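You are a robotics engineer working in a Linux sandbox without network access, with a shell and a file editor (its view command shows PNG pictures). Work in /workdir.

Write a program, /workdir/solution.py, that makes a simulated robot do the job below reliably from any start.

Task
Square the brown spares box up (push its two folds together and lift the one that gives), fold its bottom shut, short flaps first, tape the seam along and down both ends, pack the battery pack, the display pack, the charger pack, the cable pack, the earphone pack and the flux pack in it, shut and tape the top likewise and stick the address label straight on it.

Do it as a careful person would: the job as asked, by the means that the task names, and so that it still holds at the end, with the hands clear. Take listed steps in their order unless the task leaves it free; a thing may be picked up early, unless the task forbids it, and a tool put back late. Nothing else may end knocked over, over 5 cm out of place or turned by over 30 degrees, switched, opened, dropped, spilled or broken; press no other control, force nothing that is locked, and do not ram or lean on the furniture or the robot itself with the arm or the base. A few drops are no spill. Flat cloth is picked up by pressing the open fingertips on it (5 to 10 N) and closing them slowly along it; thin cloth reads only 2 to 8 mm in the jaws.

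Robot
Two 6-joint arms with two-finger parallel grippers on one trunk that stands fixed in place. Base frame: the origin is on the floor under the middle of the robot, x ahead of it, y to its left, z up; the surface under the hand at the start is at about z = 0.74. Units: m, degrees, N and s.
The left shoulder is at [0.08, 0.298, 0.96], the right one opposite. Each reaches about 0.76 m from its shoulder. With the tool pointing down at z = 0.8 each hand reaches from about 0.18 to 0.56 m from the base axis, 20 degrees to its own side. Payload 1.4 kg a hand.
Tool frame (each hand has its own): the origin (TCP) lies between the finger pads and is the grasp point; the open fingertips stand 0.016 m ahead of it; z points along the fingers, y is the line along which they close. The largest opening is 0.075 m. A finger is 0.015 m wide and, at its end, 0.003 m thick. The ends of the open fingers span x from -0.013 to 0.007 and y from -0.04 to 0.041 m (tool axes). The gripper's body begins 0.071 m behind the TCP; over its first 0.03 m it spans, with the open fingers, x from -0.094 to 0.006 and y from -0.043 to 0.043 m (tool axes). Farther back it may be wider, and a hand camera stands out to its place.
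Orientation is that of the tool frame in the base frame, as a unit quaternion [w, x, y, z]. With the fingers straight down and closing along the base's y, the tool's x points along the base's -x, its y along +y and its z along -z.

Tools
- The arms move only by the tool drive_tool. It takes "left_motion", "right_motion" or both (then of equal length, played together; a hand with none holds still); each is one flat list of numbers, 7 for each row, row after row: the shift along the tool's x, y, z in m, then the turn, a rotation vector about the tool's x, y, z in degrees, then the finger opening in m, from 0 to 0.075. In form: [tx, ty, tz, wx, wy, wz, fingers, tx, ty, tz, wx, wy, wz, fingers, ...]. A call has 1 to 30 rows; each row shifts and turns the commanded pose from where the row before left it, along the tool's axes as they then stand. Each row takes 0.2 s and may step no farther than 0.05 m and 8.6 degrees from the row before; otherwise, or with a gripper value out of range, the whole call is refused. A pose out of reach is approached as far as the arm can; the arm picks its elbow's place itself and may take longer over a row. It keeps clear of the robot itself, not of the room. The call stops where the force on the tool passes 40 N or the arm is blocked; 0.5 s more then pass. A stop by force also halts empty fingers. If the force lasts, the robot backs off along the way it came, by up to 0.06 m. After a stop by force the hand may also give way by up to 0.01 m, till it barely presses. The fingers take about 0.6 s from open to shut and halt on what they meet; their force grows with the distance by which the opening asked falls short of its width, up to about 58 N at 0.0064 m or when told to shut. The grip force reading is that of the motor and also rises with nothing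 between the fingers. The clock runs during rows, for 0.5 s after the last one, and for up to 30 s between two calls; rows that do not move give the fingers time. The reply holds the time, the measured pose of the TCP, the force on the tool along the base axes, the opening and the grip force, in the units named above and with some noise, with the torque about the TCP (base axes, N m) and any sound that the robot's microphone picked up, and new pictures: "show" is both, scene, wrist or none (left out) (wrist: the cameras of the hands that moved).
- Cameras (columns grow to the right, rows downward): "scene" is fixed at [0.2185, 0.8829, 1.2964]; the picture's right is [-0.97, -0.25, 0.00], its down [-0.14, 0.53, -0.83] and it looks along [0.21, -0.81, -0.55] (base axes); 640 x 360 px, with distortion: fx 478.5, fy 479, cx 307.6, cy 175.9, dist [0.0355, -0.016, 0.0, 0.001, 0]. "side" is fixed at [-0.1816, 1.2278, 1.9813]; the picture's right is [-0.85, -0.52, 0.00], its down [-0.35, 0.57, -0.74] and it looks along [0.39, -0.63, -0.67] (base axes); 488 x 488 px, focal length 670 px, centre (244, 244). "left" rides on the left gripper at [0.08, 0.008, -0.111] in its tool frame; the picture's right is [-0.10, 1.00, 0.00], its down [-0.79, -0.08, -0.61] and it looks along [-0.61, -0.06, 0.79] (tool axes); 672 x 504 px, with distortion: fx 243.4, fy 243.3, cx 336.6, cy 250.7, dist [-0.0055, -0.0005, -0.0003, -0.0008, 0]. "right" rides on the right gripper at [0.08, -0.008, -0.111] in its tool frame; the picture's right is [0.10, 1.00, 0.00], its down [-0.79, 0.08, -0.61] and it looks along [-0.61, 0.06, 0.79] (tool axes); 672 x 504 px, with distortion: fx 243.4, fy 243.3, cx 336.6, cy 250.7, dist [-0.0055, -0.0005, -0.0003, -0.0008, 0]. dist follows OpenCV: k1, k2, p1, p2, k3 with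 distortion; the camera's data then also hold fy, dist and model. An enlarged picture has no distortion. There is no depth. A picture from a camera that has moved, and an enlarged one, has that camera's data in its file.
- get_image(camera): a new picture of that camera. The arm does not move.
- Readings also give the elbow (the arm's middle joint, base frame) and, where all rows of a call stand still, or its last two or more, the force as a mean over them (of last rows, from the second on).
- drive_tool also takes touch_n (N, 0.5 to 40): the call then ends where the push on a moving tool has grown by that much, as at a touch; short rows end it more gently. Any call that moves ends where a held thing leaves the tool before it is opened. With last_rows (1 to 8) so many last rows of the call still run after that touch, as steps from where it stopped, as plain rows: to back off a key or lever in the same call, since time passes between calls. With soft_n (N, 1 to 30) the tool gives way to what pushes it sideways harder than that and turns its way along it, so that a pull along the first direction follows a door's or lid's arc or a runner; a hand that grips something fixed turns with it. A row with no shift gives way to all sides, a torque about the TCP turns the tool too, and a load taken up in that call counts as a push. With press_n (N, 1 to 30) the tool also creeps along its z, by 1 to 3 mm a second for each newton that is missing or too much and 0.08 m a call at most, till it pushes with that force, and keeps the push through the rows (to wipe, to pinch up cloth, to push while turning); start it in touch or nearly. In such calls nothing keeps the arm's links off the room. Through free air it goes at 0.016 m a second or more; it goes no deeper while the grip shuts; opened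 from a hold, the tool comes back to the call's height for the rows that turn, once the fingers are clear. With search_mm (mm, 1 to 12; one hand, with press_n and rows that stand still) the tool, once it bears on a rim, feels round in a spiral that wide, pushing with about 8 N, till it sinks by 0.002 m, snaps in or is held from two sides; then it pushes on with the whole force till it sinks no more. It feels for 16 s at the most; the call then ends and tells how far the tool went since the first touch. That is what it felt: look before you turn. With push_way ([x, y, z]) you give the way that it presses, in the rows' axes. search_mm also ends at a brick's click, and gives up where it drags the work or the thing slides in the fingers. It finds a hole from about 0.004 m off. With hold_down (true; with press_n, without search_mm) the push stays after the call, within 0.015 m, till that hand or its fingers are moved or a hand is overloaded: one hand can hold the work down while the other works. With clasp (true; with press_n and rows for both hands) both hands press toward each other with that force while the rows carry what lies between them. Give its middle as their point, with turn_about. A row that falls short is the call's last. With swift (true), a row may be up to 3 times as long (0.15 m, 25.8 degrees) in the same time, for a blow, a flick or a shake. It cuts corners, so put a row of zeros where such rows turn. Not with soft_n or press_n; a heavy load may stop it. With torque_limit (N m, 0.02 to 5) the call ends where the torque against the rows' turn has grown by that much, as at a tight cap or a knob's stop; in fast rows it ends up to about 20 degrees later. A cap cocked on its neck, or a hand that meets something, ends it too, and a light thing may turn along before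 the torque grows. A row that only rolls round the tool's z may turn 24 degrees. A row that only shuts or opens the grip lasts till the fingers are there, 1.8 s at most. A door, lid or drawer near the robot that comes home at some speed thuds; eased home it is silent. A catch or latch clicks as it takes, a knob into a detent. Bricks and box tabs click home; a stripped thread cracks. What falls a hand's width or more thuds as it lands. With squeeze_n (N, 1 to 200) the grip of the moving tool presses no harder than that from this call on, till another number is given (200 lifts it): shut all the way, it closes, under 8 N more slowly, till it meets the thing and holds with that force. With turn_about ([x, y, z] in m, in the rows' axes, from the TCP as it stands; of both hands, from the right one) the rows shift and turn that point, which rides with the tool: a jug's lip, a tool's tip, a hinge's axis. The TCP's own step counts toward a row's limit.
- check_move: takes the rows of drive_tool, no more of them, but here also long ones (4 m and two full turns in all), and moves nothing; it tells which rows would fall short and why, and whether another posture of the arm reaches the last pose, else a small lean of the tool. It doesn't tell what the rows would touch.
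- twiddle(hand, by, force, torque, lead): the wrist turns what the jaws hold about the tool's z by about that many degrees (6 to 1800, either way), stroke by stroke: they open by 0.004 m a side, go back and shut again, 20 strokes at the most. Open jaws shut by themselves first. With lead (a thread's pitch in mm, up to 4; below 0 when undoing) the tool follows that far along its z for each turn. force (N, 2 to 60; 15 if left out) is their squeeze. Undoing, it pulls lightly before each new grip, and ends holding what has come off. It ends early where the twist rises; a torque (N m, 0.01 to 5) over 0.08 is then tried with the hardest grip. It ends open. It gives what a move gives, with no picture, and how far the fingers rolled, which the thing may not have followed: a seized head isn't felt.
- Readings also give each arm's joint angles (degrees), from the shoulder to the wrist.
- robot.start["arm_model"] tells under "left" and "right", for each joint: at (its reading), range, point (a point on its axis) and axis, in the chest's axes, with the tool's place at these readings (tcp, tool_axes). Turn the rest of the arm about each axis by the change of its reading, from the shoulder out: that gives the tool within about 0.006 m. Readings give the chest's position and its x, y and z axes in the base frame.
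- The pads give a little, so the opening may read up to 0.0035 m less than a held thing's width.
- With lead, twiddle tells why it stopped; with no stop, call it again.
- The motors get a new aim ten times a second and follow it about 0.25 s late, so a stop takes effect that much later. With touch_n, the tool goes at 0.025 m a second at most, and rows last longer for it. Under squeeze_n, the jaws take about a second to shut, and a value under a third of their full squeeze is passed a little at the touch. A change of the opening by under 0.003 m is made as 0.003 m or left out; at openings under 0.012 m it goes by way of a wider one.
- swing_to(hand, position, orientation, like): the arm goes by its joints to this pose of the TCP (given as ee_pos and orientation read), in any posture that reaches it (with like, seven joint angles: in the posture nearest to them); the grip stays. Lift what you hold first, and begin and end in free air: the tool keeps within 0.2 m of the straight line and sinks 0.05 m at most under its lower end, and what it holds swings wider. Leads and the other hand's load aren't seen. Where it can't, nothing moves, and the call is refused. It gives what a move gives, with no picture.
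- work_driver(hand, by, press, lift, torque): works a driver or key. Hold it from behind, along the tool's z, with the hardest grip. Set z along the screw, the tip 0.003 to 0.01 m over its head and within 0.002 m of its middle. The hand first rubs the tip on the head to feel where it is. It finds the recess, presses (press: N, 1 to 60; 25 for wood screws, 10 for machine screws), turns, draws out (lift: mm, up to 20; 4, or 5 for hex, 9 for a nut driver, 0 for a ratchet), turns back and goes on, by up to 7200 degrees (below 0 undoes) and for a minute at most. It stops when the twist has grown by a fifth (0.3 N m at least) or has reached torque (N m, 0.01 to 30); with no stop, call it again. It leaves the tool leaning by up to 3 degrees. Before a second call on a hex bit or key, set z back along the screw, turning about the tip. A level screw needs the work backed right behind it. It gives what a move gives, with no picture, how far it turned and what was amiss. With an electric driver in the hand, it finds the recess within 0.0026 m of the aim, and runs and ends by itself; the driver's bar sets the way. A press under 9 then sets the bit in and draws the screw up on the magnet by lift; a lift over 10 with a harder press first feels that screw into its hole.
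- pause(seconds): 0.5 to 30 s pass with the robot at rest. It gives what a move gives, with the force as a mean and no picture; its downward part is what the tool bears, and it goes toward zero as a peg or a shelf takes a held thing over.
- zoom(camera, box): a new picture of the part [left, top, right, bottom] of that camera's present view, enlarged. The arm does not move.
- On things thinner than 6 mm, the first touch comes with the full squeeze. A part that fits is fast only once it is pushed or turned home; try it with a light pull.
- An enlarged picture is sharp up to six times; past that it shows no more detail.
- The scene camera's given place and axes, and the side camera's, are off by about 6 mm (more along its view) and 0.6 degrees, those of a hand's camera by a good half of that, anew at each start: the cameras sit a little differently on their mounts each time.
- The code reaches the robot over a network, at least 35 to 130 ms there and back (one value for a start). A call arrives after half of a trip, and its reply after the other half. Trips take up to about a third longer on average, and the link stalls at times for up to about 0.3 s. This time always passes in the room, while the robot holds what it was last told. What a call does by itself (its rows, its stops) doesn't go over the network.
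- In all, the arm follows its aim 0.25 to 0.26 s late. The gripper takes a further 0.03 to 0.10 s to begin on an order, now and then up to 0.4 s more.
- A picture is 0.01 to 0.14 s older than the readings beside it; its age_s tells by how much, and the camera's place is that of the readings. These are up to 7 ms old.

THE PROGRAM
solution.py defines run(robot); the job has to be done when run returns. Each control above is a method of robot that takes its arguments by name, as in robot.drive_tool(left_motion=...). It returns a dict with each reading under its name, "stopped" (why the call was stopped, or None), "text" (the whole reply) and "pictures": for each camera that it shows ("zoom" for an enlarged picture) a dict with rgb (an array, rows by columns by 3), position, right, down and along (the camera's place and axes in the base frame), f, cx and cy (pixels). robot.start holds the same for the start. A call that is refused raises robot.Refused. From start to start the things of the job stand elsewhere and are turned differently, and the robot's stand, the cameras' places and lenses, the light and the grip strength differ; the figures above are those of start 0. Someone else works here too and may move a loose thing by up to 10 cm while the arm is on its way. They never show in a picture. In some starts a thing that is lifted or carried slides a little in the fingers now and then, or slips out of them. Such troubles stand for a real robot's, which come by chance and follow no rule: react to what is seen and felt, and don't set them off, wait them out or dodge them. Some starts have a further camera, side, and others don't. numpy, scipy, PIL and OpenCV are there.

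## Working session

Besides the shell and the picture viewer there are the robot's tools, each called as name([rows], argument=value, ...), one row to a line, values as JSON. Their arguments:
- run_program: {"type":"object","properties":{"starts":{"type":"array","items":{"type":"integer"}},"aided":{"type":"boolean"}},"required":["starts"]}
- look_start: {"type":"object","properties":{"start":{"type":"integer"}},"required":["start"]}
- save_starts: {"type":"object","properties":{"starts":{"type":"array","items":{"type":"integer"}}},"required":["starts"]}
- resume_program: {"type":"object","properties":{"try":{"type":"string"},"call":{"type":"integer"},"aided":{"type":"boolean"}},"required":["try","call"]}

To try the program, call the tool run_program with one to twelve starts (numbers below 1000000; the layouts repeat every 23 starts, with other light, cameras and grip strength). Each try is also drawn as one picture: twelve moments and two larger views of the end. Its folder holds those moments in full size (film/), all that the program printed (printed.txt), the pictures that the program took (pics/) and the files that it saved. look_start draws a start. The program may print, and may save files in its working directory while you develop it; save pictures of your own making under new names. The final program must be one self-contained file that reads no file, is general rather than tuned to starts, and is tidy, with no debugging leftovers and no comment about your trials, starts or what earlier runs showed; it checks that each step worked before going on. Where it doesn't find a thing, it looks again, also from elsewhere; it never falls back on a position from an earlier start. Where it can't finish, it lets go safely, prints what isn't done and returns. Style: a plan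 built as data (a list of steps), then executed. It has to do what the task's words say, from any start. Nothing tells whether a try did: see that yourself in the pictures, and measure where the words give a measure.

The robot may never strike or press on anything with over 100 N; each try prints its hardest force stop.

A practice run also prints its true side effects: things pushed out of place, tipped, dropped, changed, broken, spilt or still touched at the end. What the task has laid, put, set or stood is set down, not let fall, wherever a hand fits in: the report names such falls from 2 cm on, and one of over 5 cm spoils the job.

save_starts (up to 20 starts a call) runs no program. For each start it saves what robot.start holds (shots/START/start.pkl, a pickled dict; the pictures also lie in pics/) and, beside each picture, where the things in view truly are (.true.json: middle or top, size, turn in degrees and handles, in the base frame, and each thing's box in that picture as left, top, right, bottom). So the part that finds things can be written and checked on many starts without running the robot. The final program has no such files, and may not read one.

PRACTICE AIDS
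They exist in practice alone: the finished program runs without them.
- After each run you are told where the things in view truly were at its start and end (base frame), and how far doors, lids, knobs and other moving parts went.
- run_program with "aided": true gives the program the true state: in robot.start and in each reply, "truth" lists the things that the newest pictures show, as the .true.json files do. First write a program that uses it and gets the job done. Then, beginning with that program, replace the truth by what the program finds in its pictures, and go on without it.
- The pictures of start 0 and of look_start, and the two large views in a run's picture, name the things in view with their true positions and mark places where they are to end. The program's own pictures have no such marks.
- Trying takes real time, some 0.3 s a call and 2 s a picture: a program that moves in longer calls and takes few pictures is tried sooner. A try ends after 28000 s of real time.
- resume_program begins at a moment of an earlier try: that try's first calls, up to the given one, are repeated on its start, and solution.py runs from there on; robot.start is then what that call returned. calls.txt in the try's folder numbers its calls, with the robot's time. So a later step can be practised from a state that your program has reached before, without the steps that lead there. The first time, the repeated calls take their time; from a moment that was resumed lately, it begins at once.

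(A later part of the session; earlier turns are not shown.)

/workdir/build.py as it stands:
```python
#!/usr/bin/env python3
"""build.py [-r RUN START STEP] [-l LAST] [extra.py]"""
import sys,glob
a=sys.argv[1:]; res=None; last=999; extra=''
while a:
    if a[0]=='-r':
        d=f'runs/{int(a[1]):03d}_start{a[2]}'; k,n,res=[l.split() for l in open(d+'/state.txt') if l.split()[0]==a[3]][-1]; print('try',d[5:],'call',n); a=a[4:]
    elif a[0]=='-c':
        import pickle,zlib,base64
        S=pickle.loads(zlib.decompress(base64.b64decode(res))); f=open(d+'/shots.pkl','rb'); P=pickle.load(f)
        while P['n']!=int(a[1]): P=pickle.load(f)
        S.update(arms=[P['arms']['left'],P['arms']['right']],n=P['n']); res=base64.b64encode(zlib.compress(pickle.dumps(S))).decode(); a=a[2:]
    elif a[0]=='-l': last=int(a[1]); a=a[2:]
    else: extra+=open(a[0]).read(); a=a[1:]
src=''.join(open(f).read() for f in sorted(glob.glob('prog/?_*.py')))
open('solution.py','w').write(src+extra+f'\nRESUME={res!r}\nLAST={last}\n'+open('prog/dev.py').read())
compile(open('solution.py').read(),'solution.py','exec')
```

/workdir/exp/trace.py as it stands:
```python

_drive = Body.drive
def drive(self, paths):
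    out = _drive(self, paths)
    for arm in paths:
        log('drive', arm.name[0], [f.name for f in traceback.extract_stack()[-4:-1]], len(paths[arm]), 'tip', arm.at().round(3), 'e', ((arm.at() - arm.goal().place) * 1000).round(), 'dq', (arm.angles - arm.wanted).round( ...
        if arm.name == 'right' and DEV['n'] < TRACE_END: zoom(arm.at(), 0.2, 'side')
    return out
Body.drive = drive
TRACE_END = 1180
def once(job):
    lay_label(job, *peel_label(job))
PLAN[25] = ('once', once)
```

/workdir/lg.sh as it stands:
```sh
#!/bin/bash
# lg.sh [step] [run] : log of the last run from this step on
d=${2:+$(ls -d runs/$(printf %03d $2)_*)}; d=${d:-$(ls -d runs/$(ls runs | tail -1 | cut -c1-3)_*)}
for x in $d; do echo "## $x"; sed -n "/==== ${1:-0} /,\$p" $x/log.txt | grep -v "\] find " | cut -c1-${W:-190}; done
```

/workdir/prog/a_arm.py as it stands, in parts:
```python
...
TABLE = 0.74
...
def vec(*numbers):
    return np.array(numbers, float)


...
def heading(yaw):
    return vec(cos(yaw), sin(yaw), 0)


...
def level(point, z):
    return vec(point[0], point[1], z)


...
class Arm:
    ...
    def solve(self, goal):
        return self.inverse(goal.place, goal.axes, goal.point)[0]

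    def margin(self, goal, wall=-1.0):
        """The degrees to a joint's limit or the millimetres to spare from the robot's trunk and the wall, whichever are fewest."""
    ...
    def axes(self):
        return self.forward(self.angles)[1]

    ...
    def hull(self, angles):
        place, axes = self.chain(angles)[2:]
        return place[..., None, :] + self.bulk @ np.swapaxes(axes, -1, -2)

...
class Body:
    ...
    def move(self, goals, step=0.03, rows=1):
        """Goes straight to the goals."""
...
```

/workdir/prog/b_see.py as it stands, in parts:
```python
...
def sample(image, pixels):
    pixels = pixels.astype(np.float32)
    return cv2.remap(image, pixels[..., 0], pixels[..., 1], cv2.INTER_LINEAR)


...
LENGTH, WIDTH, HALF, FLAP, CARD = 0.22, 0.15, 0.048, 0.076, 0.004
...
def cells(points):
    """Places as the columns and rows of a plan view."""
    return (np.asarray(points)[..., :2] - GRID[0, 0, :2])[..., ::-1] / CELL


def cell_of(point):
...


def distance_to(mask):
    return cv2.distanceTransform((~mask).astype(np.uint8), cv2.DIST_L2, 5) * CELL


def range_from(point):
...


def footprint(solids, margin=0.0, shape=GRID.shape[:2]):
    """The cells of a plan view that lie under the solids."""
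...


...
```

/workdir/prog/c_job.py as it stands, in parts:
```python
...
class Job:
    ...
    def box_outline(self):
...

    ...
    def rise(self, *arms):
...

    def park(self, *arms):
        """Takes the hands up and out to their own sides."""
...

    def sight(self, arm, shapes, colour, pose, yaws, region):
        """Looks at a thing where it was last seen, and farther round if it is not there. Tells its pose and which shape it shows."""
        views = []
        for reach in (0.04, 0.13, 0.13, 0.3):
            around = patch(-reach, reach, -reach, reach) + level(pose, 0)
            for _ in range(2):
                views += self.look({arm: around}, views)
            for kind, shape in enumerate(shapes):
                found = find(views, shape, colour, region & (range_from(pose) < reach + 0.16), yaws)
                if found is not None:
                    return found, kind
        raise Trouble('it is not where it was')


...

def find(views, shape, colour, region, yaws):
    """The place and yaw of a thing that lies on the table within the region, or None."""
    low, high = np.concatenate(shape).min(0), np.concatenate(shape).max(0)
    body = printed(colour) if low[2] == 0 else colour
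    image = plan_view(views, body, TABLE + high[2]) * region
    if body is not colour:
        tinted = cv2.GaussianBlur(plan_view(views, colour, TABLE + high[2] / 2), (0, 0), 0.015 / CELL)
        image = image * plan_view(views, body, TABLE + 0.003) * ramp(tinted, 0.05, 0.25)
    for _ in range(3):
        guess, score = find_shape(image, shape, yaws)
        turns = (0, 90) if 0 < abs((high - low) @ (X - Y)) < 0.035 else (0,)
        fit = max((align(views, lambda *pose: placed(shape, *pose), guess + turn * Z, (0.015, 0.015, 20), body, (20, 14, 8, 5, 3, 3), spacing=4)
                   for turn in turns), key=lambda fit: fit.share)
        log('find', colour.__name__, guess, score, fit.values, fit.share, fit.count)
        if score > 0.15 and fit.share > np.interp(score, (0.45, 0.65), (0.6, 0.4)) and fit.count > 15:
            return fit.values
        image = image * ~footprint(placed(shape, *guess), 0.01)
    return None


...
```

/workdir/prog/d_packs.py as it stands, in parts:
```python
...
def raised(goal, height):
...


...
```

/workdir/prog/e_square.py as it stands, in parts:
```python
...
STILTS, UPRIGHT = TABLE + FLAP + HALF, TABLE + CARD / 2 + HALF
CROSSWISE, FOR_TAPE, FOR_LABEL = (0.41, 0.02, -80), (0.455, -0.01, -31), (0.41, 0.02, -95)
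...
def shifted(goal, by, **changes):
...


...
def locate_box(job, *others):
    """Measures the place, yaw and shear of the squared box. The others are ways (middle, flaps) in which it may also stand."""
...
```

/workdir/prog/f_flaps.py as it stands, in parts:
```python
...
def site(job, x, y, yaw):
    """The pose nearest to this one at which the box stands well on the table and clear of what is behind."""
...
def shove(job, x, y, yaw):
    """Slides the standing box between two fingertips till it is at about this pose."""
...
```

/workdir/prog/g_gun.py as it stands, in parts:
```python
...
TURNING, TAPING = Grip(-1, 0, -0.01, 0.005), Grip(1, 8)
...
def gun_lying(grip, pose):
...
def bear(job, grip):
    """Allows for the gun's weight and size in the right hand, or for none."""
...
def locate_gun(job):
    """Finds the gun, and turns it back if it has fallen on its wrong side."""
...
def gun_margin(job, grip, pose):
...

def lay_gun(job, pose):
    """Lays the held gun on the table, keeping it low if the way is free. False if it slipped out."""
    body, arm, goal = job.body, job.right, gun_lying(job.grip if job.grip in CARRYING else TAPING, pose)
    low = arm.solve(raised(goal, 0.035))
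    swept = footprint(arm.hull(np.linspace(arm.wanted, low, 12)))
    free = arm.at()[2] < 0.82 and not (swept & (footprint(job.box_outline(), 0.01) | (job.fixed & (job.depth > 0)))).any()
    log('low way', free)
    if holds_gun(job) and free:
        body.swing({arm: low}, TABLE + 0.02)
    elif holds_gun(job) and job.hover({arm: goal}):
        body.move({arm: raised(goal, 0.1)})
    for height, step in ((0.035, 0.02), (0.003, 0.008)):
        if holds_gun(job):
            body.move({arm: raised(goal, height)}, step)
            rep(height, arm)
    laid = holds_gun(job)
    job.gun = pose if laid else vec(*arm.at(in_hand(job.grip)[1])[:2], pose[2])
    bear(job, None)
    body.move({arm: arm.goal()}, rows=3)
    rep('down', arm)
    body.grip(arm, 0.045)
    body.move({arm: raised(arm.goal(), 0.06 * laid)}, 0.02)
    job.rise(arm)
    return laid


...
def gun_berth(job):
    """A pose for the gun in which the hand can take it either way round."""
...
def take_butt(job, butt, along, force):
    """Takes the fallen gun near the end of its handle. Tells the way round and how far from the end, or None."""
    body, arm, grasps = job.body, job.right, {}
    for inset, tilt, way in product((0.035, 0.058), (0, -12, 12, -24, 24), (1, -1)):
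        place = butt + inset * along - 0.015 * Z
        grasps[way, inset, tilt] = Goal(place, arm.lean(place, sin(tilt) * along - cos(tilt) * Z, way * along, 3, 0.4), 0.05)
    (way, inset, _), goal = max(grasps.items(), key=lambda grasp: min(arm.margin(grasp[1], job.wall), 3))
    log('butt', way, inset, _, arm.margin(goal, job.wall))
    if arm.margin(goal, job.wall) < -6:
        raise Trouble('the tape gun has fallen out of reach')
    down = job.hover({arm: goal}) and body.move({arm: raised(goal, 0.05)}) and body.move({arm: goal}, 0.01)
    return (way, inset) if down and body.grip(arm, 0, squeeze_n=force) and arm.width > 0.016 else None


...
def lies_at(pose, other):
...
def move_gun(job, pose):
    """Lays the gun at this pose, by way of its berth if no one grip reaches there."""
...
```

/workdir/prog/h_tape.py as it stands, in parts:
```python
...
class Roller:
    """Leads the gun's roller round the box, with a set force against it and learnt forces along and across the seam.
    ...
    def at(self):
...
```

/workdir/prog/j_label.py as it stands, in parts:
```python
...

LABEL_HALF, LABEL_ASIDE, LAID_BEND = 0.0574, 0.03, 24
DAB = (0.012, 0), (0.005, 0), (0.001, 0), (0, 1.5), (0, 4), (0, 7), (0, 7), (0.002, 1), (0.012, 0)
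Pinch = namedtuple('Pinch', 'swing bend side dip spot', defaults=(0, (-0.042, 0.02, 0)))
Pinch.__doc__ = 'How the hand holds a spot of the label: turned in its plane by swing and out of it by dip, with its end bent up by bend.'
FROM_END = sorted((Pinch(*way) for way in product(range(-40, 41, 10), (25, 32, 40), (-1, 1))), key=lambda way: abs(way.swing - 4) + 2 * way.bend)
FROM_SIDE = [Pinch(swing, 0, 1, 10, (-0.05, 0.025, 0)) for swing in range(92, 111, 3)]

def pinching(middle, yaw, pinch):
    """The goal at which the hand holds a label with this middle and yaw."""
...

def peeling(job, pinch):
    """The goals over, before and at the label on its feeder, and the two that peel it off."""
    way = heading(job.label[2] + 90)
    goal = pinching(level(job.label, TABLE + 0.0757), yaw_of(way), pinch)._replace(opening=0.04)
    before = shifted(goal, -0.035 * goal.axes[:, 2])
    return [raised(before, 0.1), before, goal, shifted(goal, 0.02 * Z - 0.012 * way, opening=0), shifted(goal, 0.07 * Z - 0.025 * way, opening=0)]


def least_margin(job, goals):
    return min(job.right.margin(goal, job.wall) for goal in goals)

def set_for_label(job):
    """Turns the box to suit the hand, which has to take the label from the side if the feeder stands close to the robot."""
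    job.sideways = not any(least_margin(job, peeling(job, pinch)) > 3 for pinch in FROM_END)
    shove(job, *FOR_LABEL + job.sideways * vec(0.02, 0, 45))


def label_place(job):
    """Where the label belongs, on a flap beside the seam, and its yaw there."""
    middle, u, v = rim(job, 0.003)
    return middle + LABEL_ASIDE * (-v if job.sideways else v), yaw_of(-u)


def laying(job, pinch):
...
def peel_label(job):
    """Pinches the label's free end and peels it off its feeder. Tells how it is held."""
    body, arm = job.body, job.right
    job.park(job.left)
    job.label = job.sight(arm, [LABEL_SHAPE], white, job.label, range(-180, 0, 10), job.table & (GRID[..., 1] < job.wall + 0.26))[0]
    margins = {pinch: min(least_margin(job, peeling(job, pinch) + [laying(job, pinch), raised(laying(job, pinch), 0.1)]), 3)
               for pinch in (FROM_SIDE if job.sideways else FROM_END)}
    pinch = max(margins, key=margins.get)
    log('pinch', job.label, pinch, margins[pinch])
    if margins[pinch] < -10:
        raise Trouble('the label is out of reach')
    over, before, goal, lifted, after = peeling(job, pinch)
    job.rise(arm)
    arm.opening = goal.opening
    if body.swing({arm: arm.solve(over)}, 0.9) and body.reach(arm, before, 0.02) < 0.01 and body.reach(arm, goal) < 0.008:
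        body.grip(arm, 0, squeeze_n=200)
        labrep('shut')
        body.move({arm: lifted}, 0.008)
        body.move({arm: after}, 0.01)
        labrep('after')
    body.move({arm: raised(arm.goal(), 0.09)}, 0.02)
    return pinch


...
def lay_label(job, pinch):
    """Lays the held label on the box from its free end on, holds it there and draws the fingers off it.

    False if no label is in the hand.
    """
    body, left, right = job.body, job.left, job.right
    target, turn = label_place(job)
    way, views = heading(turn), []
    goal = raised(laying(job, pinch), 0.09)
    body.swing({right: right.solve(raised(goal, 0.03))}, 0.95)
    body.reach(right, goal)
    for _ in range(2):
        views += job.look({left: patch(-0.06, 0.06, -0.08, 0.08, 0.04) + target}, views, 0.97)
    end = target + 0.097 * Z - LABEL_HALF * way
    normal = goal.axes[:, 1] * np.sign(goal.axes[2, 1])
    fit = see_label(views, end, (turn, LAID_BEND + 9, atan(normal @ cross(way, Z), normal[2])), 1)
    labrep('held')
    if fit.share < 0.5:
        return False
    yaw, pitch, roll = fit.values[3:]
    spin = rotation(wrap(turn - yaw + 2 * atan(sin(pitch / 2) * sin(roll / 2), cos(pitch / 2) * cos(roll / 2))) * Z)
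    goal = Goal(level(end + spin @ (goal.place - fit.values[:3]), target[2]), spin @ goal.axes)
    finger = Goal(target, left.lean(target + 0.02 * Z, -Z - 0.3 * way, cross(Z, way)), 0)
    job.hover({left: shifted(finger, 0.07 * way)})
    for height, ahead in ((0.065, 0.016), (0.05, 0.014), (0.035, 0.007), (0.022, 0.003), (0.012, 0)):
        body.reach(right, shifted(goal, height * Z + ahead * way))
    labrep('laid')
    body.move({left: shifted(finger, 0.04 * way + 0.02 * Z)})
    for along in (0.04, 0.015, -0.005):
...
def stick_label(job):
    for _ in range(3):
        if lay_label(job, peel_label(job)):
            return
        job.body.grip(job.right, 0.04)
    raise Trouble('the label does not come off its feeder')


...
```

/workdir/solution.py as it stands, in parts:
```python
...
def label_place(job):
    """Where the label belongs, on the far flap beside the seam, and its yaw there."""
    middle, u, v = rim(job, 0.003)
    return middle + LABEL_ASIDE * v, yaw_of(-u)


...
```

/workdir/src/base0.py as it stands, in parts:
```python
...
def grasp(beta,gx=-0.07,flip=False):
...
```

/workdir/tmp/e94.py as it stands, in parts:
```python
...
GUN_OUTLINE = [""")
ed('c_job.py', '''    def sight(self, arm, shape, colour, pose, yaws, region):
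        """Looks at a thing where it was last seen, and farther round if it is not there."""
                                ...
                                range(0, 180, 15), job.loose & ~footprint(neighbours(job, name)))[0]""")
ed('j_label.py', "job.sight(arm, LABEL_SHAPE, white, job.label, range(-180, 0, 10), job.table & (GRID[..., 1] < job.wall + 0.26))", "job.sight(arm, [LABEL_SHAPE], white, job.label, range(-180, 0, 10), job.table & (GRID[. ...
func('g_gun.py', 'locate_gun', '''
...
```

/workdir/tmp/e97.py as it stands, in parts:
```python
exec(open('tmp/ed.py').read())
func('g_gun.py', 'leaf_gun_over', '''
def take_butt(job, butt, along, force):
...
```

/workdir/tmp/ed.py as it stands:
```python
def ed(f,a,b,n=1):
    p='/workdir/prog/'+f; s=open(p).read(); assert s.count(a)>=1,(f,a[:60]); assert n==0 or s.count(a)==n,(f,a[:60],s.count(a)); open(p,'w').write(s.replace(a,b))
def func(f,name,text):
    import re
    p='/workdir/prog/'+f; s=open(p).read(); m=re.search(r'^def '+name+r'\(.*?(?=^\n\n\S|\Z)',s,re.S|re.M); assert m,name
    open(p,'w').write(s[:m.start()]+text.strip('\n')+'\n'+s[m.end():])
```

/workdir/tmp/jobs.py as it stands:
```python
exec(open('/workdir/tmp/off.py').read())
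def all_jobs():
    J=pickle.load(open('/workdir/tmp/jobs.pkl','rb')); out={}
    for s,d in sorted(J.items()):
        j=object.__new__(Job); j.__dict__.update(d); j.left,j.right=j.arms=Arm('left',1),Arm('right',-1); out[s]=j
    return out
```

```bash
cd /workdir && cat > tmp/l22.py <<'EOF'
exec(open('/workdir/tmp/jobs.py').read())
j=all_jobs()[20]; j.sideways=True; j.middle=UPRIGHT; p=FROM_SIDE[5]
for x,y,yaw in ((0.455,-0.01,-31),(0.46,0.04,-31),(0.48,0.05,-31),(0.48,0.05,-45),(0.5,0.05,-60),(0.5,0.02,-45)):
    j.box=vec(*site(j,x,y,yaw),90)
    print(j.box[:3].round(3),[(d,round(j.right.margin(raised(laying(j,p._replace(dip=d)),0.012),j.wall))) for d in (10,15,20,25)], j.right.solve(laying(j,p)).round())
mid,yaw=level(j.label,0.8157),j.label[2]+90
for h,b,d in ((0.02,0,10),(0.02,10,10),(0.07,0,10),(0.07,0,20),(0.07,15,15),(0.1,0,20),(0.1,0,25),(0.16,0,20),(0.16,0,10)):
    g=raised(pinching(mid,yaw,p._replace(bend=b,dip=d)),h); print(h,b,d,round(j.right.margin(g,j.wall)),j.right.solve(g).round())
EOF
python3 tmp/l22.py
```

```text
[  0.404  -0.01  -31.   ] [(10, -23), (15, -13), (20, -2), (25, 9)] [  16.   54.  152. -113.   67.   66.]
[  0.404   0.04  -31.   ] [(10, -18), (15, -9), (20, 2), (25, 13)] [  26.   53.  148. -109.   77.   67.]
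[  0.404   0.05  -31.   ] [(10, -17), (15, -8), (20, 2), (25, 13)] [  28.   53.  147. -108.   79.   67.]
[  0.406   0.05  -45.   ] [(10, -23), (15, -13), (20, 0), (25, 13)] [  39.   54.  152. -114.  104.   68.]
[  0.417   0.05  -60.   ] [(10, -33), (15, -14), (20, -1), (25, 13)] [  52.   53.  150. -110.  131.   69.]
[  0.406   0.02  -45.   ] [(10, -28), (15, -17), (20, -5), (25, 8)] [  34.   56.  156. -119.   98.   67.]
0.02 0 10 8 [  27.   51.  125.   79.  137. -101.]
0.02 10 10 4 [  26.   53.  123.   84.  137. -107.]
0.07 0 10 0 [  27.   40.  127.   88.  137. -101.]
0.07 0 20 6 [  25.   29.  130.   82.  136. -112.]
0.07 15 15 -4 [  25.   39.  125.   92.  136. -115.]
0.1 0 20 -1 [  25.   23.  129.   89.  136. -112.]
0.1 0 25 1 [  24.   18.  130.   86.  134. -117.]
0.16 0 20 -15 [  25.   14.  124.  103.  136. -112.]
0.16 0 10 -19 [  27.   23.  125.  107.  137. -101.]
```

```bash
cd /workdir && cat > /tmp/e1.py <<'EOF'
exec(open('tmp/ed.py').read())
f='j_label.py'
ed(f,"LABEL_HALF, LABEL_ASIDE, LAID_BEND = 0.0574, 0.03, 24\n","LABEL_HALF, LABEL_ASIDE = 0.0574, 0.03\n")
func(f,'peeling','''
def peeling(job, pinch):
    """The goals over, before and at the label on its feeder, and the two that peel it off."""
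    yaw = job.label[2] + 90
    goal = pinching(level(job.label, TABLE + 0.0757), yaw, pinch)._replace(opening=0.04)
    before, back = shifted(goal, -0.035 * goal.axes[:, 2]), -heading(yaw) * (pinch in FROM_END)
    over = raised(before, 0.1 if pinch in FROM_END else 0.03)
    return [over, before, goal, shifted(goal, 0.02 * Z + 0.012 * back, opening=0), shifted(goal, 0.07 * Z + 0.025 * back, opening=0)]
''')
func(f,'set_for_label','''
def set_for_label(job):
    """Turns the box to suit the hand, which has to take the label from the side if the feeder stands close to the robot."""
    from_end = any(least_margin(job, peeling(job, pinch)) > 3 for pinch in FROM_END)
    shove(job, *(FOR_LABEL if from_end else FOR_LABEL + vec(0, 0.02, 45)))
''')
ed(f,"middle + LABEL_ASIDE * (-v if job.sideways else v)","middle + LABEL_ASIDE * v")
ed(f,"on a flap beside","on the far flap beside")
func(f,'laying','''
def sloped(pinch):
    """The pinch, tilted so that the label slopes down to the box and the hand stays clear of it."""
    return pinch._replace(bend=24) if pinch in FROM_END else pinch._replace(bend=10, dip=24)
''')
ed(f,"""    margins = {pinch: min(least_margin(job, peeling(job, pinch) + [laying(job, pinch), raised(laying(job, pinch), 0.1)]), 3)
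               for pinch in (FROM_SIDE if job.sideways else FROM_END)}
""","""    laid = {pinch: pinching(*label_place(job), sloped(pinch)) for pinch in FROM_END + FROM_SIDE}
    margins = {pinch: min(least_margin(job, peeling(job, pinch) + [goal, raised(goal, 0.1)]), 3) for pinch, goal in laid.items()}
""")
ed(f,"    body.move({arm: raised(arm.goal(), 0.09)}, 0.02)\n    return pinch","    body.rise(arm, height=0.975)\n    return pinch")
ed(f,"goal = raised(laying(job, pinch), 0.09)","goal = pinching(target + 0.09 * Z, turn, pinch)")
ed(f,"LAID_BEND + 9","pinch.bend + 9")
ed(f,"lay_label(job, peel_label(job))","lay_label(job, sloped(peel_label(job)))")
EOF
python3 /tmp/e1.py; sed -i '/^def once/,$d; s/TRACE_END = 1180/TRACE_END = 0/' exp/trace.py; ./build.py -r 99 66 23 exp/trace.py
```

```text
try 099_start66 call 1119
```

resume_program(try="099_start66", call=1119, aided=true)

```text
start 66: the program ran to its end; ended at 1749 s after 135 calls; force stops 0; side effects: none; picture: runs/101_start66/film.png
truly, at the start (base frame, m): brown spares box middle [0.271, 0.076, 0.742], turned -11.0 degrees; battery pack middle [0.302, 0.26, 0.751], turned -49.0 degrees; brown spares box inside top [0.263, 0.035, 0.818], turned -11.0 degrees; display pack middle [0.232, 0.398, 0.752], turned 173.0 degrees; charger pack middle [0.42, 0.289, 0.758], turned -93.0 degrees; cable pack middle [0.604, 0.397, 0.754], turned -44.0 degrees; earphone pack middle [0.308, 0.47, 0.755], turned -89.0 degrees; flux pack middle [0.375, 0.364, 0.756], turned 156.0 degrees; address label middle [0.313, -0.404, 0.815], turned -88.0 degrees; brown spares box left bottom flap middle [0.221, 0.002, 0.748], turned to 0.0 degrees (shut 90.0, open 0.0); brown spares box front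 bottom flap middle [0.255, -0.009, 0.742], turned to 0.0 degrees (shut 90.0, open 0.0); brown spares box left wall middle [0.237, 0.083, 0.748], turned to 2.0 degrees (shut 90.0, open 0.0); brown spares box back bottom flap middle [0.402, -0.037, 0.751], turned to 0.0 degrees (shut 90.0, open 0.0); brown spares box back wall middle [0.418, 0.048, 0.751], turned to 178.0 degrees (shut 90.0, open 0.0); brown spares box left top flap middle [0.252, 0.164, 0.748], turned to 0.0 degrees (shut 90.0, open 0.0); brown spares box front top flap middle [0.287, 0.161, 0.742], turned to 0.0 degrees (shut 90.0, open 0.0)
truly, at the end (base frame, m): brown spares box middle [0.466, 0.092, 0.79], turned -49.0 degrees; address label middle [0.428, 0.057, 0.84], turned 38.0 degrees; label feeder middle [0.339, -0.403, 0.777], turned -88.0 degrees; brown spares box left top flap middle [0.361, 0.097, 0.832], turned to 93.2 degrees (shut 90.0, open 0.0); red tape gun middle [0.394, -0.231, 0.769], turned -7.0 degrees; brown spares box left wall middle [0.336, 0.126, 0.79], turned to 89.0 degrees (shut 90.0, open 0.0); brown spares box front top flap middle [0.437, 0.067, 0.838], turned to 90.3 degrees (shut 90.0, open 0.0); brown spares box back top flap middle [0.38, 0.015, 0.838], turned to 90.3 degrees (shut 90.0, open 0.0); brown spares box back wall middle [0.351, -0.01, 0.79], turned to 91.0 degrees (shut 90.0, open 0.0); brown spares box right top flap middle [0.456, -0.015, 0.834], turned to 90.0 degrees (shut 90.0, open 0.0); brown spares box right wall middle [0.482, -0.044, 0.79], turned to 89.0 degrees (shut 90.0, open 0.0); brown spares box front bottom flap middle [0.437, 0.067, 0.742], turned to 90.0 degrees (shut 90.0, open 0.0); yellow scrap tray middle [0.41, 0.575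, 0.752], turned -90.0 degrees
truly, parts that move: brown spares box left bottom flap turns from 90 (shut) to 0 (open) degrees: 0 at the start, 0 to 154.4 on the way, 90.3 at the end; brown spares box front bottom flap turns from 90 (shut) to 0 (open) degrees: 0 at the start, -0.8 to 90.4 on the way, 90 at the end; brown spares box left wall turns from 90 (shut) to 0 (open) degrees: 2 at the start, 2 to 135 on the way, 89 at the end; brown spares box back bottom flap turns from 90 (shut) to 0 (open) degrees: 0 at the start, -18.7 to 90.4 on the way, 90 at the end; brown spares box back wall turns from 90 (shut) to 0 (open) degrees: 178 at the start, 45 to 178 on the way, 91 at the end; brown spares box left top flap turns from 90 (shut) to 0 (open) degrees: 0 at the start, 0 to 153.8 on the way, 93.2 at the end; brown spares box front top flap turns from 90 (shut) to 0 (open) degrees: 0 at the start, -0.3 to 90.5 on the way, 90.3 at the end; brown spares box back top flap turns from 90 (shut) to 0 (open) degrees: 0 at the start, -1.3 to 90.5 on the way, 90.3 at the end
The box is packed, taped and labelled.
```

```bash
cd /workdir && W=170 ./lg.sh 25 | grep -v "drive l\|lane" | sed 's/drive r ([a-z_ ]*)//' | head -48; python3 tmp/p.py 101 4 300 zoom 0:8
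```

```text
## runs/101_start66
[1160] ==== 25 stick the label on  clock 1598
[1163]  6 tip [0.359 -0.342 0.891] e [-2 -1 -1] dq [-0 0 0 0 -0 -0] q [20 12 122 40 136 -10] F (-3.6 -2.6 -0.2)
[1165]  11 tip [0.353 -0.285 0.868] e [-2 -0 1] dq [-0 -0 0 0 -0 -0] q [4 31 91 71 87 -15] F (-5.2 0 -1.6)
[1166] pinch [0.3082 -0.4058 -88.5] (110 0 1 10 (-0.05 0.025 0)) -1.244
[1168]  17 tip [0.266 -0.351 0.853] e [-3 -2 1] dq [0 0 1 0 0 -0] q [33 50 120 86 129 -99] F (-1 -1.1 1.6)
[1169]  2 tip [0.267 -0.349 0.822] e [-1 -0 0] dq [-0 -0 0 -0 -0 0] q [33 55 118 81 128 -99] F (-0.6 -1.5 1.3)
[1170]  3 tip [0.252 -0.384 0.817] e [-6 -2 2] dq [0 0 1 -0 -0 -0] q [27 55 125 74 134 -100] F (0.3 1.3 -2.4)
[1171]  2 tip [0.263 -0.38 0.813] e [3 1 -2] dq [0 0 -0 -0 0 -0] q [27 56 123 74 134 -101] F (-1.2 0.2 1.6)
[1172]  2 tip [0.254 -0.384 0.817] e [-4 -2 1] dq [0 0 1 0 -0 0] q [27 55 124 74 134 -100] F (0.4 -0.4 -2.2)
[1174] LAB shut [275 -361 -24] yaw 51.52 tilt 1 age 0 F (-0.8 1.9 -0.3)
[1175]  3 tip [0.257 -0.383 0.833] e [-0 -1 -3] dq [-0 0 0 -1 0 -1] q [27 51 126 77 134 -101] F (1.3 0.9 -3.1)
[1176]  5 tip [0.254 -0.382 0.885] e [-3 -0 -1] dq [0 0 1 -0 -0 0] q [28 40 128 86 134 -100] F (1.2 0 -2.7)
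[1177] LAB after [271 -360 31] yaw 51.52 tilt 22 age 0 F (1.2 0 -2.7)
[1177] REACH right peel_label rise 6 7 -3 [40 4 152 94 156 -103]
[1178]  7 tip [0.255 -0.384 0.957] e [-2 -2 -18] dq [-0 5 2 -6 -0 -1] q [40 9 154 85 156 -104] F (0.8 1.6 -1)
[1181]  35 tip [0.444 0.005 0.956] e [-2 0 -5] dq [0 0 0 0 -0 -0] q [44 7 136 -33 115 90] F (-2.6 -2.9 1.8)
[1182]  3 tip [0.443 0.001 0.926] e [-2 -4 -5] dq [-0 -0 1 0 0 0] q [44 12 140 -41 115 90] F (0.5 0.7 3.7)
[1183]  2 tip [0.446 0.007 0.932] e [-1 -1 -1] dq [-0 0 0 -0 -0 -0] q [44 12 138 -41 115 90] F (-1.6 -2.8 0.5)
[1187] label ([0.4697 0.02368 0.9341 138.6 19.11 34.95] [0.001731 0.002217 0.003103 0.7815 1.501 1.706] 0.7487 146) expected [0.4692 0.01597 0.938] (130.5 19 22.48)
[1188] LAB held [-2 22 65] yaw -2.481 tilt 36 age 0 F (-2.6 -3.1 0.7)
[1191]  3 tip [0.433 0.009 0.901] e [-1 -1 -5] dq [-0 0 0 1 -0 -0] q [47 17 141 -46 120 92] F (-0.1 -0.2 1.6)
[1192]  2 tip [0.434 0.009 0.905] e [-0 -2 -3] dq [-0 0 0 -0 0 -0] q [47 17 141 -46 120 92] F (0.5 -1.5 -2.8)
[1193]  2 tip [0.432 0.007 0.884] e [-3 -2 -7] dq [-0 0 0 0 -0 -0] q [47 20 142 -50 119 92] F (0.3 -0.1 2.8)
[1194]  2 tip [0.436 0.01 0.892] e [-1 -0 -3] dq [0 0 0 0 0 0] q [47 20 141 -50 120 92] F (0.4 -0.4 -3.1)
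[1195]  2 tip [0.436 0 0.867] e [-4 -3 -9] dq [-0 0 1 0 -0 -0] q [45 24 143 -55 118 91] F (-0.2 1.3 2)
[1196]  2 tip [0.441 0.005 0.879] e [-1 -1 -2] dq [0 0 0 -1 0 0] q [46 23 142 -55 119 92] F (-0.2 -1.1 -2.5)
[1197]  2 tip [0.44 0.005 0.877] e [-2 -1 -2] dq [0 0 0 -0 -0 -0] q [46 23 142 -54 118 91] F (-0.4 0.5 2.3)
[1198]  2 tip [0.439 -0.001 0.857] e [-4 -2 -6] dq [0 0 0 1 -0 -0] q [45 27 143 -59 118 91] F (0.6 0.2 2.9)
[1199]  2 tip [0.444 0.001 0.863] e [-0 -0 -3] dq [0 1 -0 -0 0 -0] q [45 27 142 -58 118 91] F (-0.7 -0.1 -3.5)
[1200]  2 tip [0.441 -0.003 0.848] e [-3 -1 -5] dq [-0 0 0 0 -0 -0] q [44 30 143 -61 117 91] F (-0.6 0.1 2.3)
[1201]  2 tip [0.443 -0.004 0.849] e [-3 -3 -7] dq [-0 0 1 0 -0 -0] q [44 29 143 -61 117 91] F (-2.1 -0.6 -3)
[1202]  2 tip [0.442 -0.001 0.849] e [-4 -1 -9] dq [0 1 0 0 -0 0] q [44 29 142 -60 117 91] F (-1.7 -2 -3.6)
[1203] LAB laid [-1 26 5] yaw -2.481 tilt 0 age 0 F (-1.7 -2 -3.6)
[1206] press l tip [0.406 0.092 0.839] e [0 2 -2] F (0.3 0.1 2.2) g 0
[1207] press l tip [0.402 0.093 0.838] e [-4 3 -3] F (-0.4 0.4 -1.2) g 0
[1208] press l tip [0.403 0.094 0.837] e [-3 4 -4] F (-1.8 1.6 0.7) g 0
[1211] press l tip [0.421 0.072 0.841] e [-1 1 0] F (1.1 0.6 0.7) g 0
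[1212] press l tip [0.423 0.075 0.837] e [1 4 -4] F (-3.1 2.2 3.1) g 0
[1213] press l tip [0.422 0.075 0.837] e [-0 4 -4] F (-0.1 0.5 2.1) g 0
[1216] press l tip [0.435 0.056 0.841] e [-0 -0 0] F (-0.4 0.2 1.9) g 0
[1217] press l tip [0.434 0.062 0.839] e [-2 6 -2] F (-1.9 1.1 0.5) g 0
[1218] press l tip [0.433 0.062 0.837] e [-2 6 -4] F (-0.5 1.4 4.2) g 0
[1219] LAB pressed [-1 26 5] yaw -2.481 tilt 0 age 0 F (-0.6 -1.4 -4.3)
[1220]  4 tip [0.443 -0.003 0.853] e [-2 -2 -4] dq [-0 0 0 -0 -0 0] q [44 29 143 -61 117 91] F (1.7 2 -2)
[1221] LAB open [-1 26 3] yaw -2.481 tilt 0 age 0 F (1.7 2 -2)
[1222]  7 tip [0.465 -0.031 0.855] e [-4 -2 -6] dq [0 1 1 -0 0 -0] q [38 28 143 -62 111 88] F (1.1 2.1 -3.6)
[1223] LAB out [-1 25 -1] yaw -2.481 tilt 0 age 0 F (1.1 2.1 -3.6)
32 8
```

View /workdir/tmp/m.png

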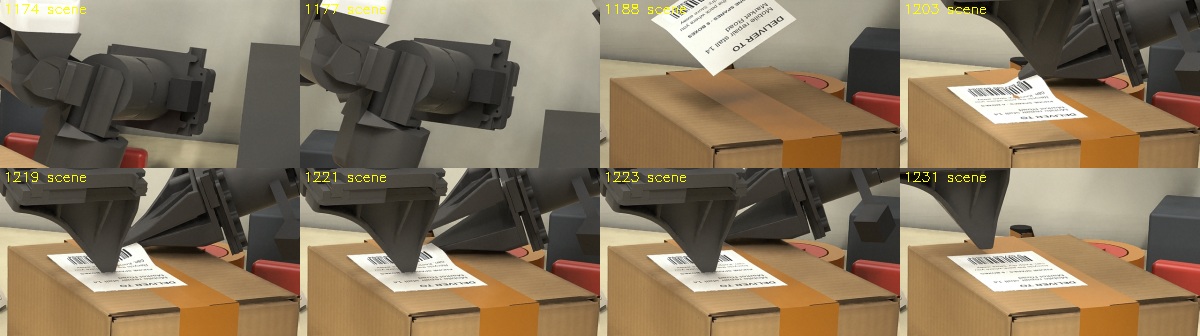

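```bash
cd /workdir && cat > /tmp/e1.py <<'EOF'
exec(open('tmp/ed.py').read())
f='j_label.py'
ed(f,"'swing bend side dip spot', defaults=(0, (-0.042, 0.02, 0)))","'swing bend side dip spot lift', defaults=(0, (-0.042, 0.02, 0), 0.1))")
ed(f,"(-0.05, 0.025, 0))","(-0.05, 0.025, 0), 0.03)")
ed(f,"    over = raised(before, 0.1 if pinch in FROM_END else 0.03)\n    return [over, before, goal, shifted(goal, 0.02 * Z + 0.012 * back, opening=0), shifted(goal, 0.07 * Z + 0.025 * back, opening=0)]",
"    return [raised(before, pinch.lift), before, goal,\n            shifted(goal, 0.02 * Z + 0.012 * back, opening=0), shifted(goal, 0.07 * Z + 0.025 * back, opening=0)]")
ed(f,"    body.rise(arm, height=0.975)\n","    body.move({arm: raised(arm.goal(), pinch.lift - 0.01)}, 0.02)\n")
ed(f,"    yaw, pitch, roll = fit.values[3:]\n","    yaw, pitch, roll = fit.values[3:] + DROOP * Y\n")
ed(f,"pinch.bend + 9","pinch.bend + DROOP")
ed(f,"LABEL_HALF, LABEL_ASIDE = 0.0574, 0.03\n","LABEL_HALF, LABEL_ASIDE, DROOP = 0.0574, 0.03, 9\n")
EOF
python3 /tmp/e1.py; sed -n '/^def ready_gun/,$p' prog/h_tape.py; sed -n '/==== 22 /,$p' runs/099_start54/log.txt | grep "\] find " | cut -c1-110 | awk '{if ($7>0.15) print}'; grep -n "^GUN_\|^UPTURNED" prog/b_see.py
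```

```text
def ready_gun(job, aside):
    """Brings the gun before the first end wall. If it slides in the fingers on the way, it is taken anew."""
    body, right = job.body, job.right
    for _ in range(6):
        job.park(job.left)
        if gun_margin(job, TAPING, locate_gun(job)) < 1:
            move_gun(job, job.berth)
        if take_gun(job, TAPING, 0.11):
            roller = Roller(job, aside)
            if (check_grip(job) and job.rise(right) and holds_gun(job)
                    and body.swing({right: right.solve(roller.goal(0.18, 0.06, 0))}, job.floor - 0.01)):
                body.anchor(right)
                if body.move({right: roller.goal(0.18, 0, 0)}) and check_grip(job):
                    return roller
            lay_gun(job, job.berth)
        locate_box(job)
    raise Trouble('the tape gun does not stay firm in the hand')


def lay_strip(job, aside):
    """Lays one strip over the seam and both ends, and puts the gun down. Tells what went wrong, if anything."""
    body, left, roller, fault = job.body, job.left, ready_gun(job, aside), None
    roller.hold = hold_seam(job)
    try:
        wall = lay_first_leg(job, roller)
        lay_last_leg(job, roller, wall - 2 * (END + ROLLER_RADIUS), lay_seam(job, roller, wall))
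    except Trouble as trouble:
        fault = trouble
        log('FAULT', trouble)
    roller.leave()
    gunrep(roller); zoom(roller.middle - 0.1 * roller.u, 0.1)
    body.move({left: left.goal()}, rows=2)
    body.move({left: raised(left.goal(), 0.04)})
    job.park(left)
    lay_gun(job, job.berth)
    return fault


def tape(job):
    """Tapes the seam, and again if the strip was not whole or the flaps have come up."""
    ajar, shut = job.flaps, vec(90, 90, 90, 90, *job.flaps[4:])
    for aside in (0.002, 0.009, -0.006, 0.003):
        fault, job.flaps = lay_strip(job, aside), shut
        locate_box(job, (job.middle, ajar))
        if not fault and job.flaps is shut:
            job.floor = job.middle + HALF + 0.03
            return
        shove(job, *FOR_TAPE)
    raise fault or Trouble('the tape does not hold the flaps')
[979] find scarlet [0.376 -0.228 -36] 0.8475 [0.3758 -0.226 -38.63] 0.8993 250
[1004] find scarlet [0.348 -0.092 -84] 0.2052 [0.3397 -0.09832 -91.73] 0.1124 19
[1004] find scarlet [0.308 -0.044 140] 0.295 [0.3147 -0.03537 141.9] 0.2302 32
[1009] find scarlet [0.352 -0.092 -84] 0.2218 [0.3428 -0.1019 -91.55] 0.09441 27
[1009] find scarlet [0.356 -0.076 -28] 0.3674 [0.3604 -0.0684 -40.39] 0.5305 87
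[1013] find scarlet [0.324 -0.06 108] 0.2309 [0.3236 -0.06016 112.7] 0.08041 39
[1013] find scarlet [0.356 -0.076 -28] 0.3922 [0.3596 -0.0702 -40.43] 0.5095 134
[1018] find scarlet [0.324 -0.056 108] 0.2434 [0.3235 -0.06053 113] 0.08031 42
[1018] find scarlet [0.36 -0.076 -36] 0.4924 [0.3582 -0.07126 -38.9] 0.54 162
295:GUN_SHAPE = [np.vstack([brick(-0.149, -0.021, -0.03, -0.008, 0.017, 0.041), brick(-0.149, -0.021, -0.026, -0.012, 0.013, 0.045)]),
297:UPTURNED_GUN = [np.minimum(GUN_SHAPE[0] * (1, -1, 1) - 0.009 * Z, (-0.04, 1, 1)), np.minimum(disc(0.039, -0.0083, 0.038, 0.051, 0.052), (1, -0.026, 1))]
298:GUN_OUTLINE = [GUN_SHAPE[0], disc(0.039, 0.0075, 0.055, 0, 0.055), brick(-0.02, 0.154, -0.063, -0.005, 0, 0.055)]
```

```bash
cd /workdir && python3 tmp/p.py 99:54 4 330 n=999-1018 right
```

```text
284 8
```

View /workdir/tmp/m.png

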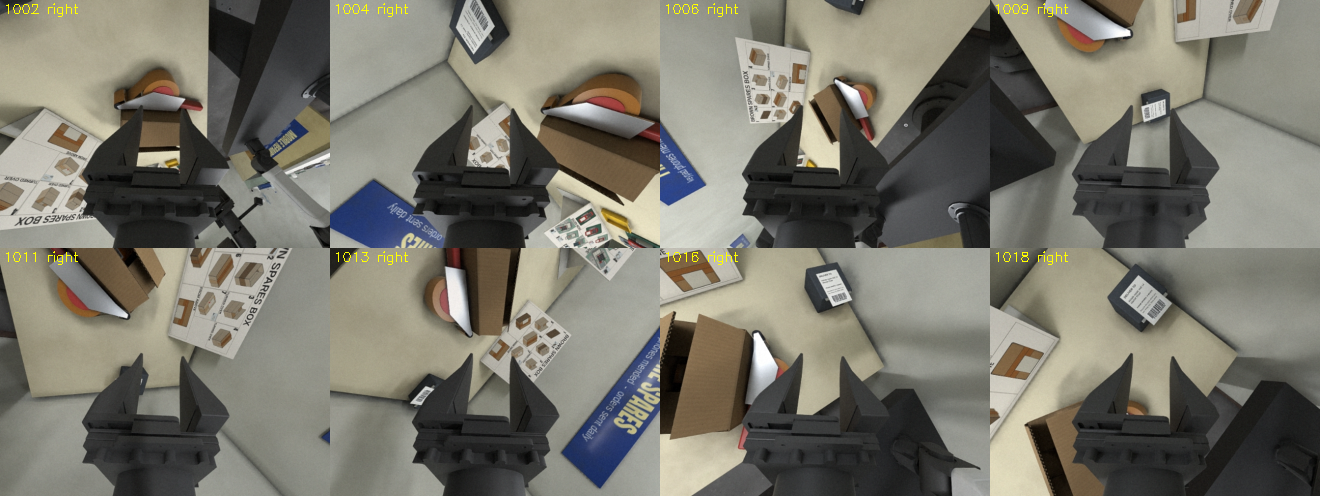

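```bash
cd /workdir && cat > /tmp/e1.py <<'EOF'
exec(open('tmp/ed.py').read())
f='c_job.py'
ed(f,"for reach in (0.04, 0.13, 0.13, 0.3):","for reach, leniency in ((0.04, 0), (0.13, 0), (0.13, 0), (0.3, 0), (0.13, 0.15)):")
ed(f,"(range_from(pose) < reach + 0.16), yaws)","(range_from(pose) < reach + 0.16 + leniency), yaws, leniency)")
ed(f,"def find(views, shape, colour, region, yaws):","def find(views, shape, colour, region, yaws, leniency=0.0):")
ed(f,"fit.share > np.interp(score, (0.45, 0.65), (0.6, 0.4))","fit.share + leniency > np.interp(score, (0.45, 0.65), (0.6, 0.4))")
f='g_gun.py'
ed(f,'''def lay_gun(job, pose):''','''def sweeps(job, angles, cells):
    """Whether the hand with the gun, swung straight to these angles, would pass over any of these cells."""
    return (footprint(job.right.hull(np.linspace(job.right.wanted, angles, 12))) & cells).any()


def lay_gun(job, pose):''')
ed(f,"""    swept = footprint(arm.hull(np.linspace(arm.wanted, low, 12)))
    free = arm.at()[2] < 0.82 and not (swept & (footprint(job.box_outline(), 0.01) | (job.fixed & (job.depth > 0)))).any()
""","""    free = arm.at()[2] < 0.82 and not sweeps(job, low, footprint(job.box_outline(), 0.01) | (job.fixed & (job.depth > 0)))
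""")
ed(f,"    body, arm, grasps = job.body, job.right, {}\n","    body, arm, grasps, room = job.body, job.right, {}, distance_to(footprint(job.box_outline()))\n")
ed(f,"""    (way, inset, _), goal = max(grasps.items(), key=lambda grasp: min(arm.margin(grasp[1], job.wall), 3))
""","""
    def ease(goal):
        return min(arm.margin(goal, job.wall), 3) + 60 * min(room[cell_of(goal.place - 0.06 * goal.axes[:, 0])], 0.05)

    (way, inset, _), goal = max(grasps.items(), key=lambda grasp: ease(grasp[1]))
""")
EOF
python3 /tmp/e1.py; sed -n '/^class Roller/,/^def lay_first/p' prog/h_tape.py | head -32; grep -n "job.floor" prog/[ef]_*.py | cut -c1-140; cat > tmp/g9.py <<'EOF'
exec(open('/workdir/tmp/jobs.py').read())
for s,j in all_jobs().items():
    j.box=vec(*site(j,*FOR_TAPE),90); j.middle=UPRIGHT; j.flaps=vec(52,93,52,93,90,90,90,90); b=gun_berth(j); bear(j,TAPING); j.body=None
    a=j.right; a.wanted=a.solve(raised(gun_lying(TAPING,b),0.11)); r=Roller(j,0); e=a.solve(r.goal(0.18,0.06,0))
    H=a.hull(np.linspace(a.wanted,e,12)); room=distance_to(footprint(j.box_outline())); d=sample(room,cells(H))
    print(s,b[2],round(d.min()*1000),round(H[...,2].min(),3),round(H[-1,:,2].min(),3),end=' | ')
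EOF
python3 tmp/g9.py
```

```text
class Roller:
    """Leads the gun's roller round the box, with a set force against it and learnt forces along and across the seam.

    A place is (along, up) from the middle of the seam. The side is 0 on the first end wall, 90 on top, 180 on the last.
    """

    def __init__(self, job, aside):
        self.job, self.hold, self.side, self.lean = job, None, 0, 0
        middle, self.u, self.v = rim(job, 0.003)
        self.middle = middle + aside * self.v
        self.effort, self.bias, self.ripped, self.cut = np.zeros(2), np.zeros(3), False, False

    def goal(self, along, up, lean):
        x, y = sin(lean) * self.u - cos(lean) * Z, sin(lean) * Z + cos(lean) * self.u
        return gun_goal(self.job.grip, self.middle + along * self.u + up * Z, np.column_stack([x, y, cross(x, y)]), ROLLER)

    def at(self):
        return (self.job.right.at(self.goal(0, 0, 0).point) - self.middle) @ np.column_stack([self.u, Z])

    def play(self, goals):
        """Moves the gun, and listens for the tape coming off its roll or parting. Low on the walls it may part."""
        job = self.job
        if self.cut or not holds_gun(job):
            raise Trouble('the tape has parted too soon' if self.cut else 'the tape gun has slipped')
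        job.body.play({job.right: goals, job.left: [self.hold] * len(goals)})
        self.ripped, self.cut = self.ripped or job.body.heard('rip'), job.body.heard('snap') and self.at()[1] > -0.031

    def check_feed(self):
        if not self.ripped:
            raise Trouble('the tape does not stick')
        self.ripped = False

prog/e_square.py:185:            job.floor = LOW_CLEAR
prog/e_square.py:187:            job.floor = 0.92
prog/e_square.py:265:        job.floor = 1.0
0 60.0 0 0.85 0.888 | 1 60.0 0 0.85 0.888 | 2 50.0 0 0.85 0.888 | 3 50.0 0 0.85 0.888 | 4 -40.0 0 0.78 0.888 | 5 60.0 0 0.85 0.888 | 6 50.0 0 0.85 0.888 | 7 -60.0 0 0.768 0.888 | 8 -40.0 0 0.781 0.888 | 9 -50.0 0 0.776 0.888 | 10 -50.0 0 0.765 0.888 | 11 -40.0 0 0.778 0.888 | 14 -40.0 0 0.779 0.888 | 15 50.0 0 0.85 0.888 | 17 -70.0 0 0.761 0.888 | 18 -40.0 0 0.78 0.888 | 20 -40.0 0 0.776 0.888 | 21 50.0 0 0.85 0.888 | 22 50.0 0 0.85 0.888 | 
```

```bash
cd /workdir && cat > /tmp/e1.py <<'EOF'
exec(open('tmp/ed.py').read())
f='g_gun.py'
ed(f,'''def sweeps(job, angles, cells):
    """Whether the hand with the gun, swung straight to these angles, would pass over any of these cells."""
    return (footprint(job.right.hull(np.linspace(job.right.wanted, angles, 12))) & cells).any()


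''','')
ed(f,"""    free = arm.at()[2] < 0.82 and not sweeps(job, low, footprint(job.box_outline(), 0.01) | (job.fixed & (job.depth > 0)))
""","""    swept = footprint(arm.hull(np.linspace(arm.wanted, low, 12)))
    free = arm.at()[2] < 0.82 and not (swept & (footprint(job.box_outline(), 0.01) | (job.fixed & (job.depth > 0)))).any()
""")
f='h_tape.py'
ed(f,"""        if gun_margin(job, TAPING, locate_gun(job)) < 1:
            move_gun(job, job.berth)
""","""        if not lies_at(locate_gun(job), job.berth):
            move_gun(job, job.berth)
            locate_box(job)
            shove(job, *FOR_TAPE)
            job.park(job.left)
""")
ed(f,"    ajar, shut = job.flaps, vec(90, 90, 90, 90, *job.flaps[4:])\n","    ajar, shut, job.floor = job.flaps, vec(90, 90, 90, 90, *job.flaps[4:]), job.middle + HALF + 0.088\n")
EOF
python3 /tmp/e1.py; ./build.py -r 99 54 22 -c 998 -l 23
```

```text
try 099_start54 call 973
```

resume_program(try="099_start54", call=998, aided=true)

```text
start 54: the program ran to its end; ended at 1737 s after 223 calls; force stops 0; side effects: none; picture: runs/102_start54/film.png
truly, at the start (base frame, m): brown spares box middle [0.319, 0.105, 0.742], turned -85.0 degrees; battery pack middle [0.54, 0.064, 0.751], turned 66.0 degrees; brown spares box inside top [0.277, 0.101, 0.818], turned -85.0 degrees; display pack middle [0.335, 0.286, 0.752], turned 48.0 degrees; charger pack middle [0.336, 0.493, 0.758], turned -167.0 degrees; cable pack middle [0.448, 0.457, 0.754], turned 105.0 degrees; earphone pack middle [0.54, 0.366, 0.755], turned 9.0 degrees; flux pack middle [0.634, 0.313, 0.756], turned 3.0 degrees; address label middle [0.555, -0.403, 0.815], turned -92.0 degrees; brown spares box back bottom flap middle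 [0.245, -0.052, 0.751], turned to 0.0 degrees (shut 90.0, open 0.0); brown spares box back wall middle [0.331, -0.045, 0.751], turned to 178.0 degrees (shut 90.0, open 0.0); brown spares box front bottom flap middle [0.233, 0.098, 0.742], turned to 0.0 degrees (shut 90.0, open 0.0); brown spares box back top flap middle [0.417, -0.038, 0.751], turned to 0.0 degrees (shut 90.0, open 0.0); brown spares box left bottom flap middle [0.234, 0.133, 0.748], turned to 0.0 degrees (shut 90.0, open 0.0); brown spares box left wall middle [0.316, 0.14, 0.748], turned to 2.0 degrees (shut 90.0, open 0.0); brown spares box front top flap middle [0.405, 0.112, 0.742], turned to 0.0 degrees (shut 90.0, open 0.0)
truly, at the end (base frame, m): brown spares box middle [0.503, 0.057, 0.79], turned -32.0 degrees; address label middle [0.555, -0.403, 0.815], turned -92.0 degrees; brown spares box left top flap middle [0.401, 0.03, 0.832], turned to 93.2 degrees (shut 90.0, open 0.0); brown spares box left wall middle [0.368, 0.05, 0.79], turned to 89.0 degrees (shut 90.0, open 0.0); brown spares box back top flap middle [0.444, -0.043, 0.838], turned to 90.3 degrees (shut 90.0, open 0.0); brown spares box right top flap middle [0.526, -0.048, 0.833], turned to 91.3 degrees (shut 90.0, open 0.0); brown spares box front top flap middle [0.483, 0.024, 0.838], turned to 90.4 degrees (shut 90.0, open 0.0); red tape gun middle [0.396, -0.231, 0.769], turned -37.0 degrees; brown spares box back wall middle [0.424, -0.075, 0.79], turned to 91.0 degrees (shut 90.0, open 0.0); brown spares box right wall middle [0.558, -0.068, 0.79], turned to 89.0 degrees (shut 90.0, open 0.0); brown spares box left bottom flap middle [0.401, 0.03, 0.746], turned to 90.3 degrees (shut 90.0, open 0.0); brown spares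 box back bottom flap middle [0.444, -0.043, 0.742], turned to 90.0 degrees (shut 90.0, open 0.0); brown spares box front bottom flap middle [0.483, 0.024, 0.742], turned to 90.0 degrees (shut 90.0, open 0.0); label feeder middle [0.581, -0.404, 0.777], turned -92.0 degrees; carton leaflet middle [0.81, 0.044, 0.873], turned -87.0 degrees
truly, parts that move: brown spares box back bottom flap turns from 90 (shut) to 0 (open) degrees: 0 at the start, -15.8 to 90.5 on the way, 90 at the end; brown spares box back wall turns from 90 (shut) to 0 (open) degrees: 178 at the start, 45 to 178 on the way, 91 at the end; brown spares box front bottom flap turns from 90 (shut) to 0 (open) degrees: 0 at the start, -0.8 to 90.4 on the way, 90 at the end; brown spares box back top flap turns from 90 (shut) to 0 (open) degrees: 0 at the start, -1.1 to 90.4 on the way, 90.3 at the end; brown spares box left bottom flap turns from 90 (shut) to 0 (open) degrees: 0 at the start, 0 to 154.4 on the way, 90.3 at the end; brown spares box left wall turns from 90 (shut) to 0 (open) degrees: 2 at the start, 2 to 135 on the way, 89 at the end; brown spares box front top flap turns from 90 (shut) to 0 (open) degrees: 0 at the start, -0.4 to 90.5 on the way, 90.4 at the end; brown spares box left top flap turns from 90 (shut) to 0 (open) degrees: 0 at the start, 0 to 153.9 on the way, 93.2 at the end
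The box is packed, taped and labelled.
```

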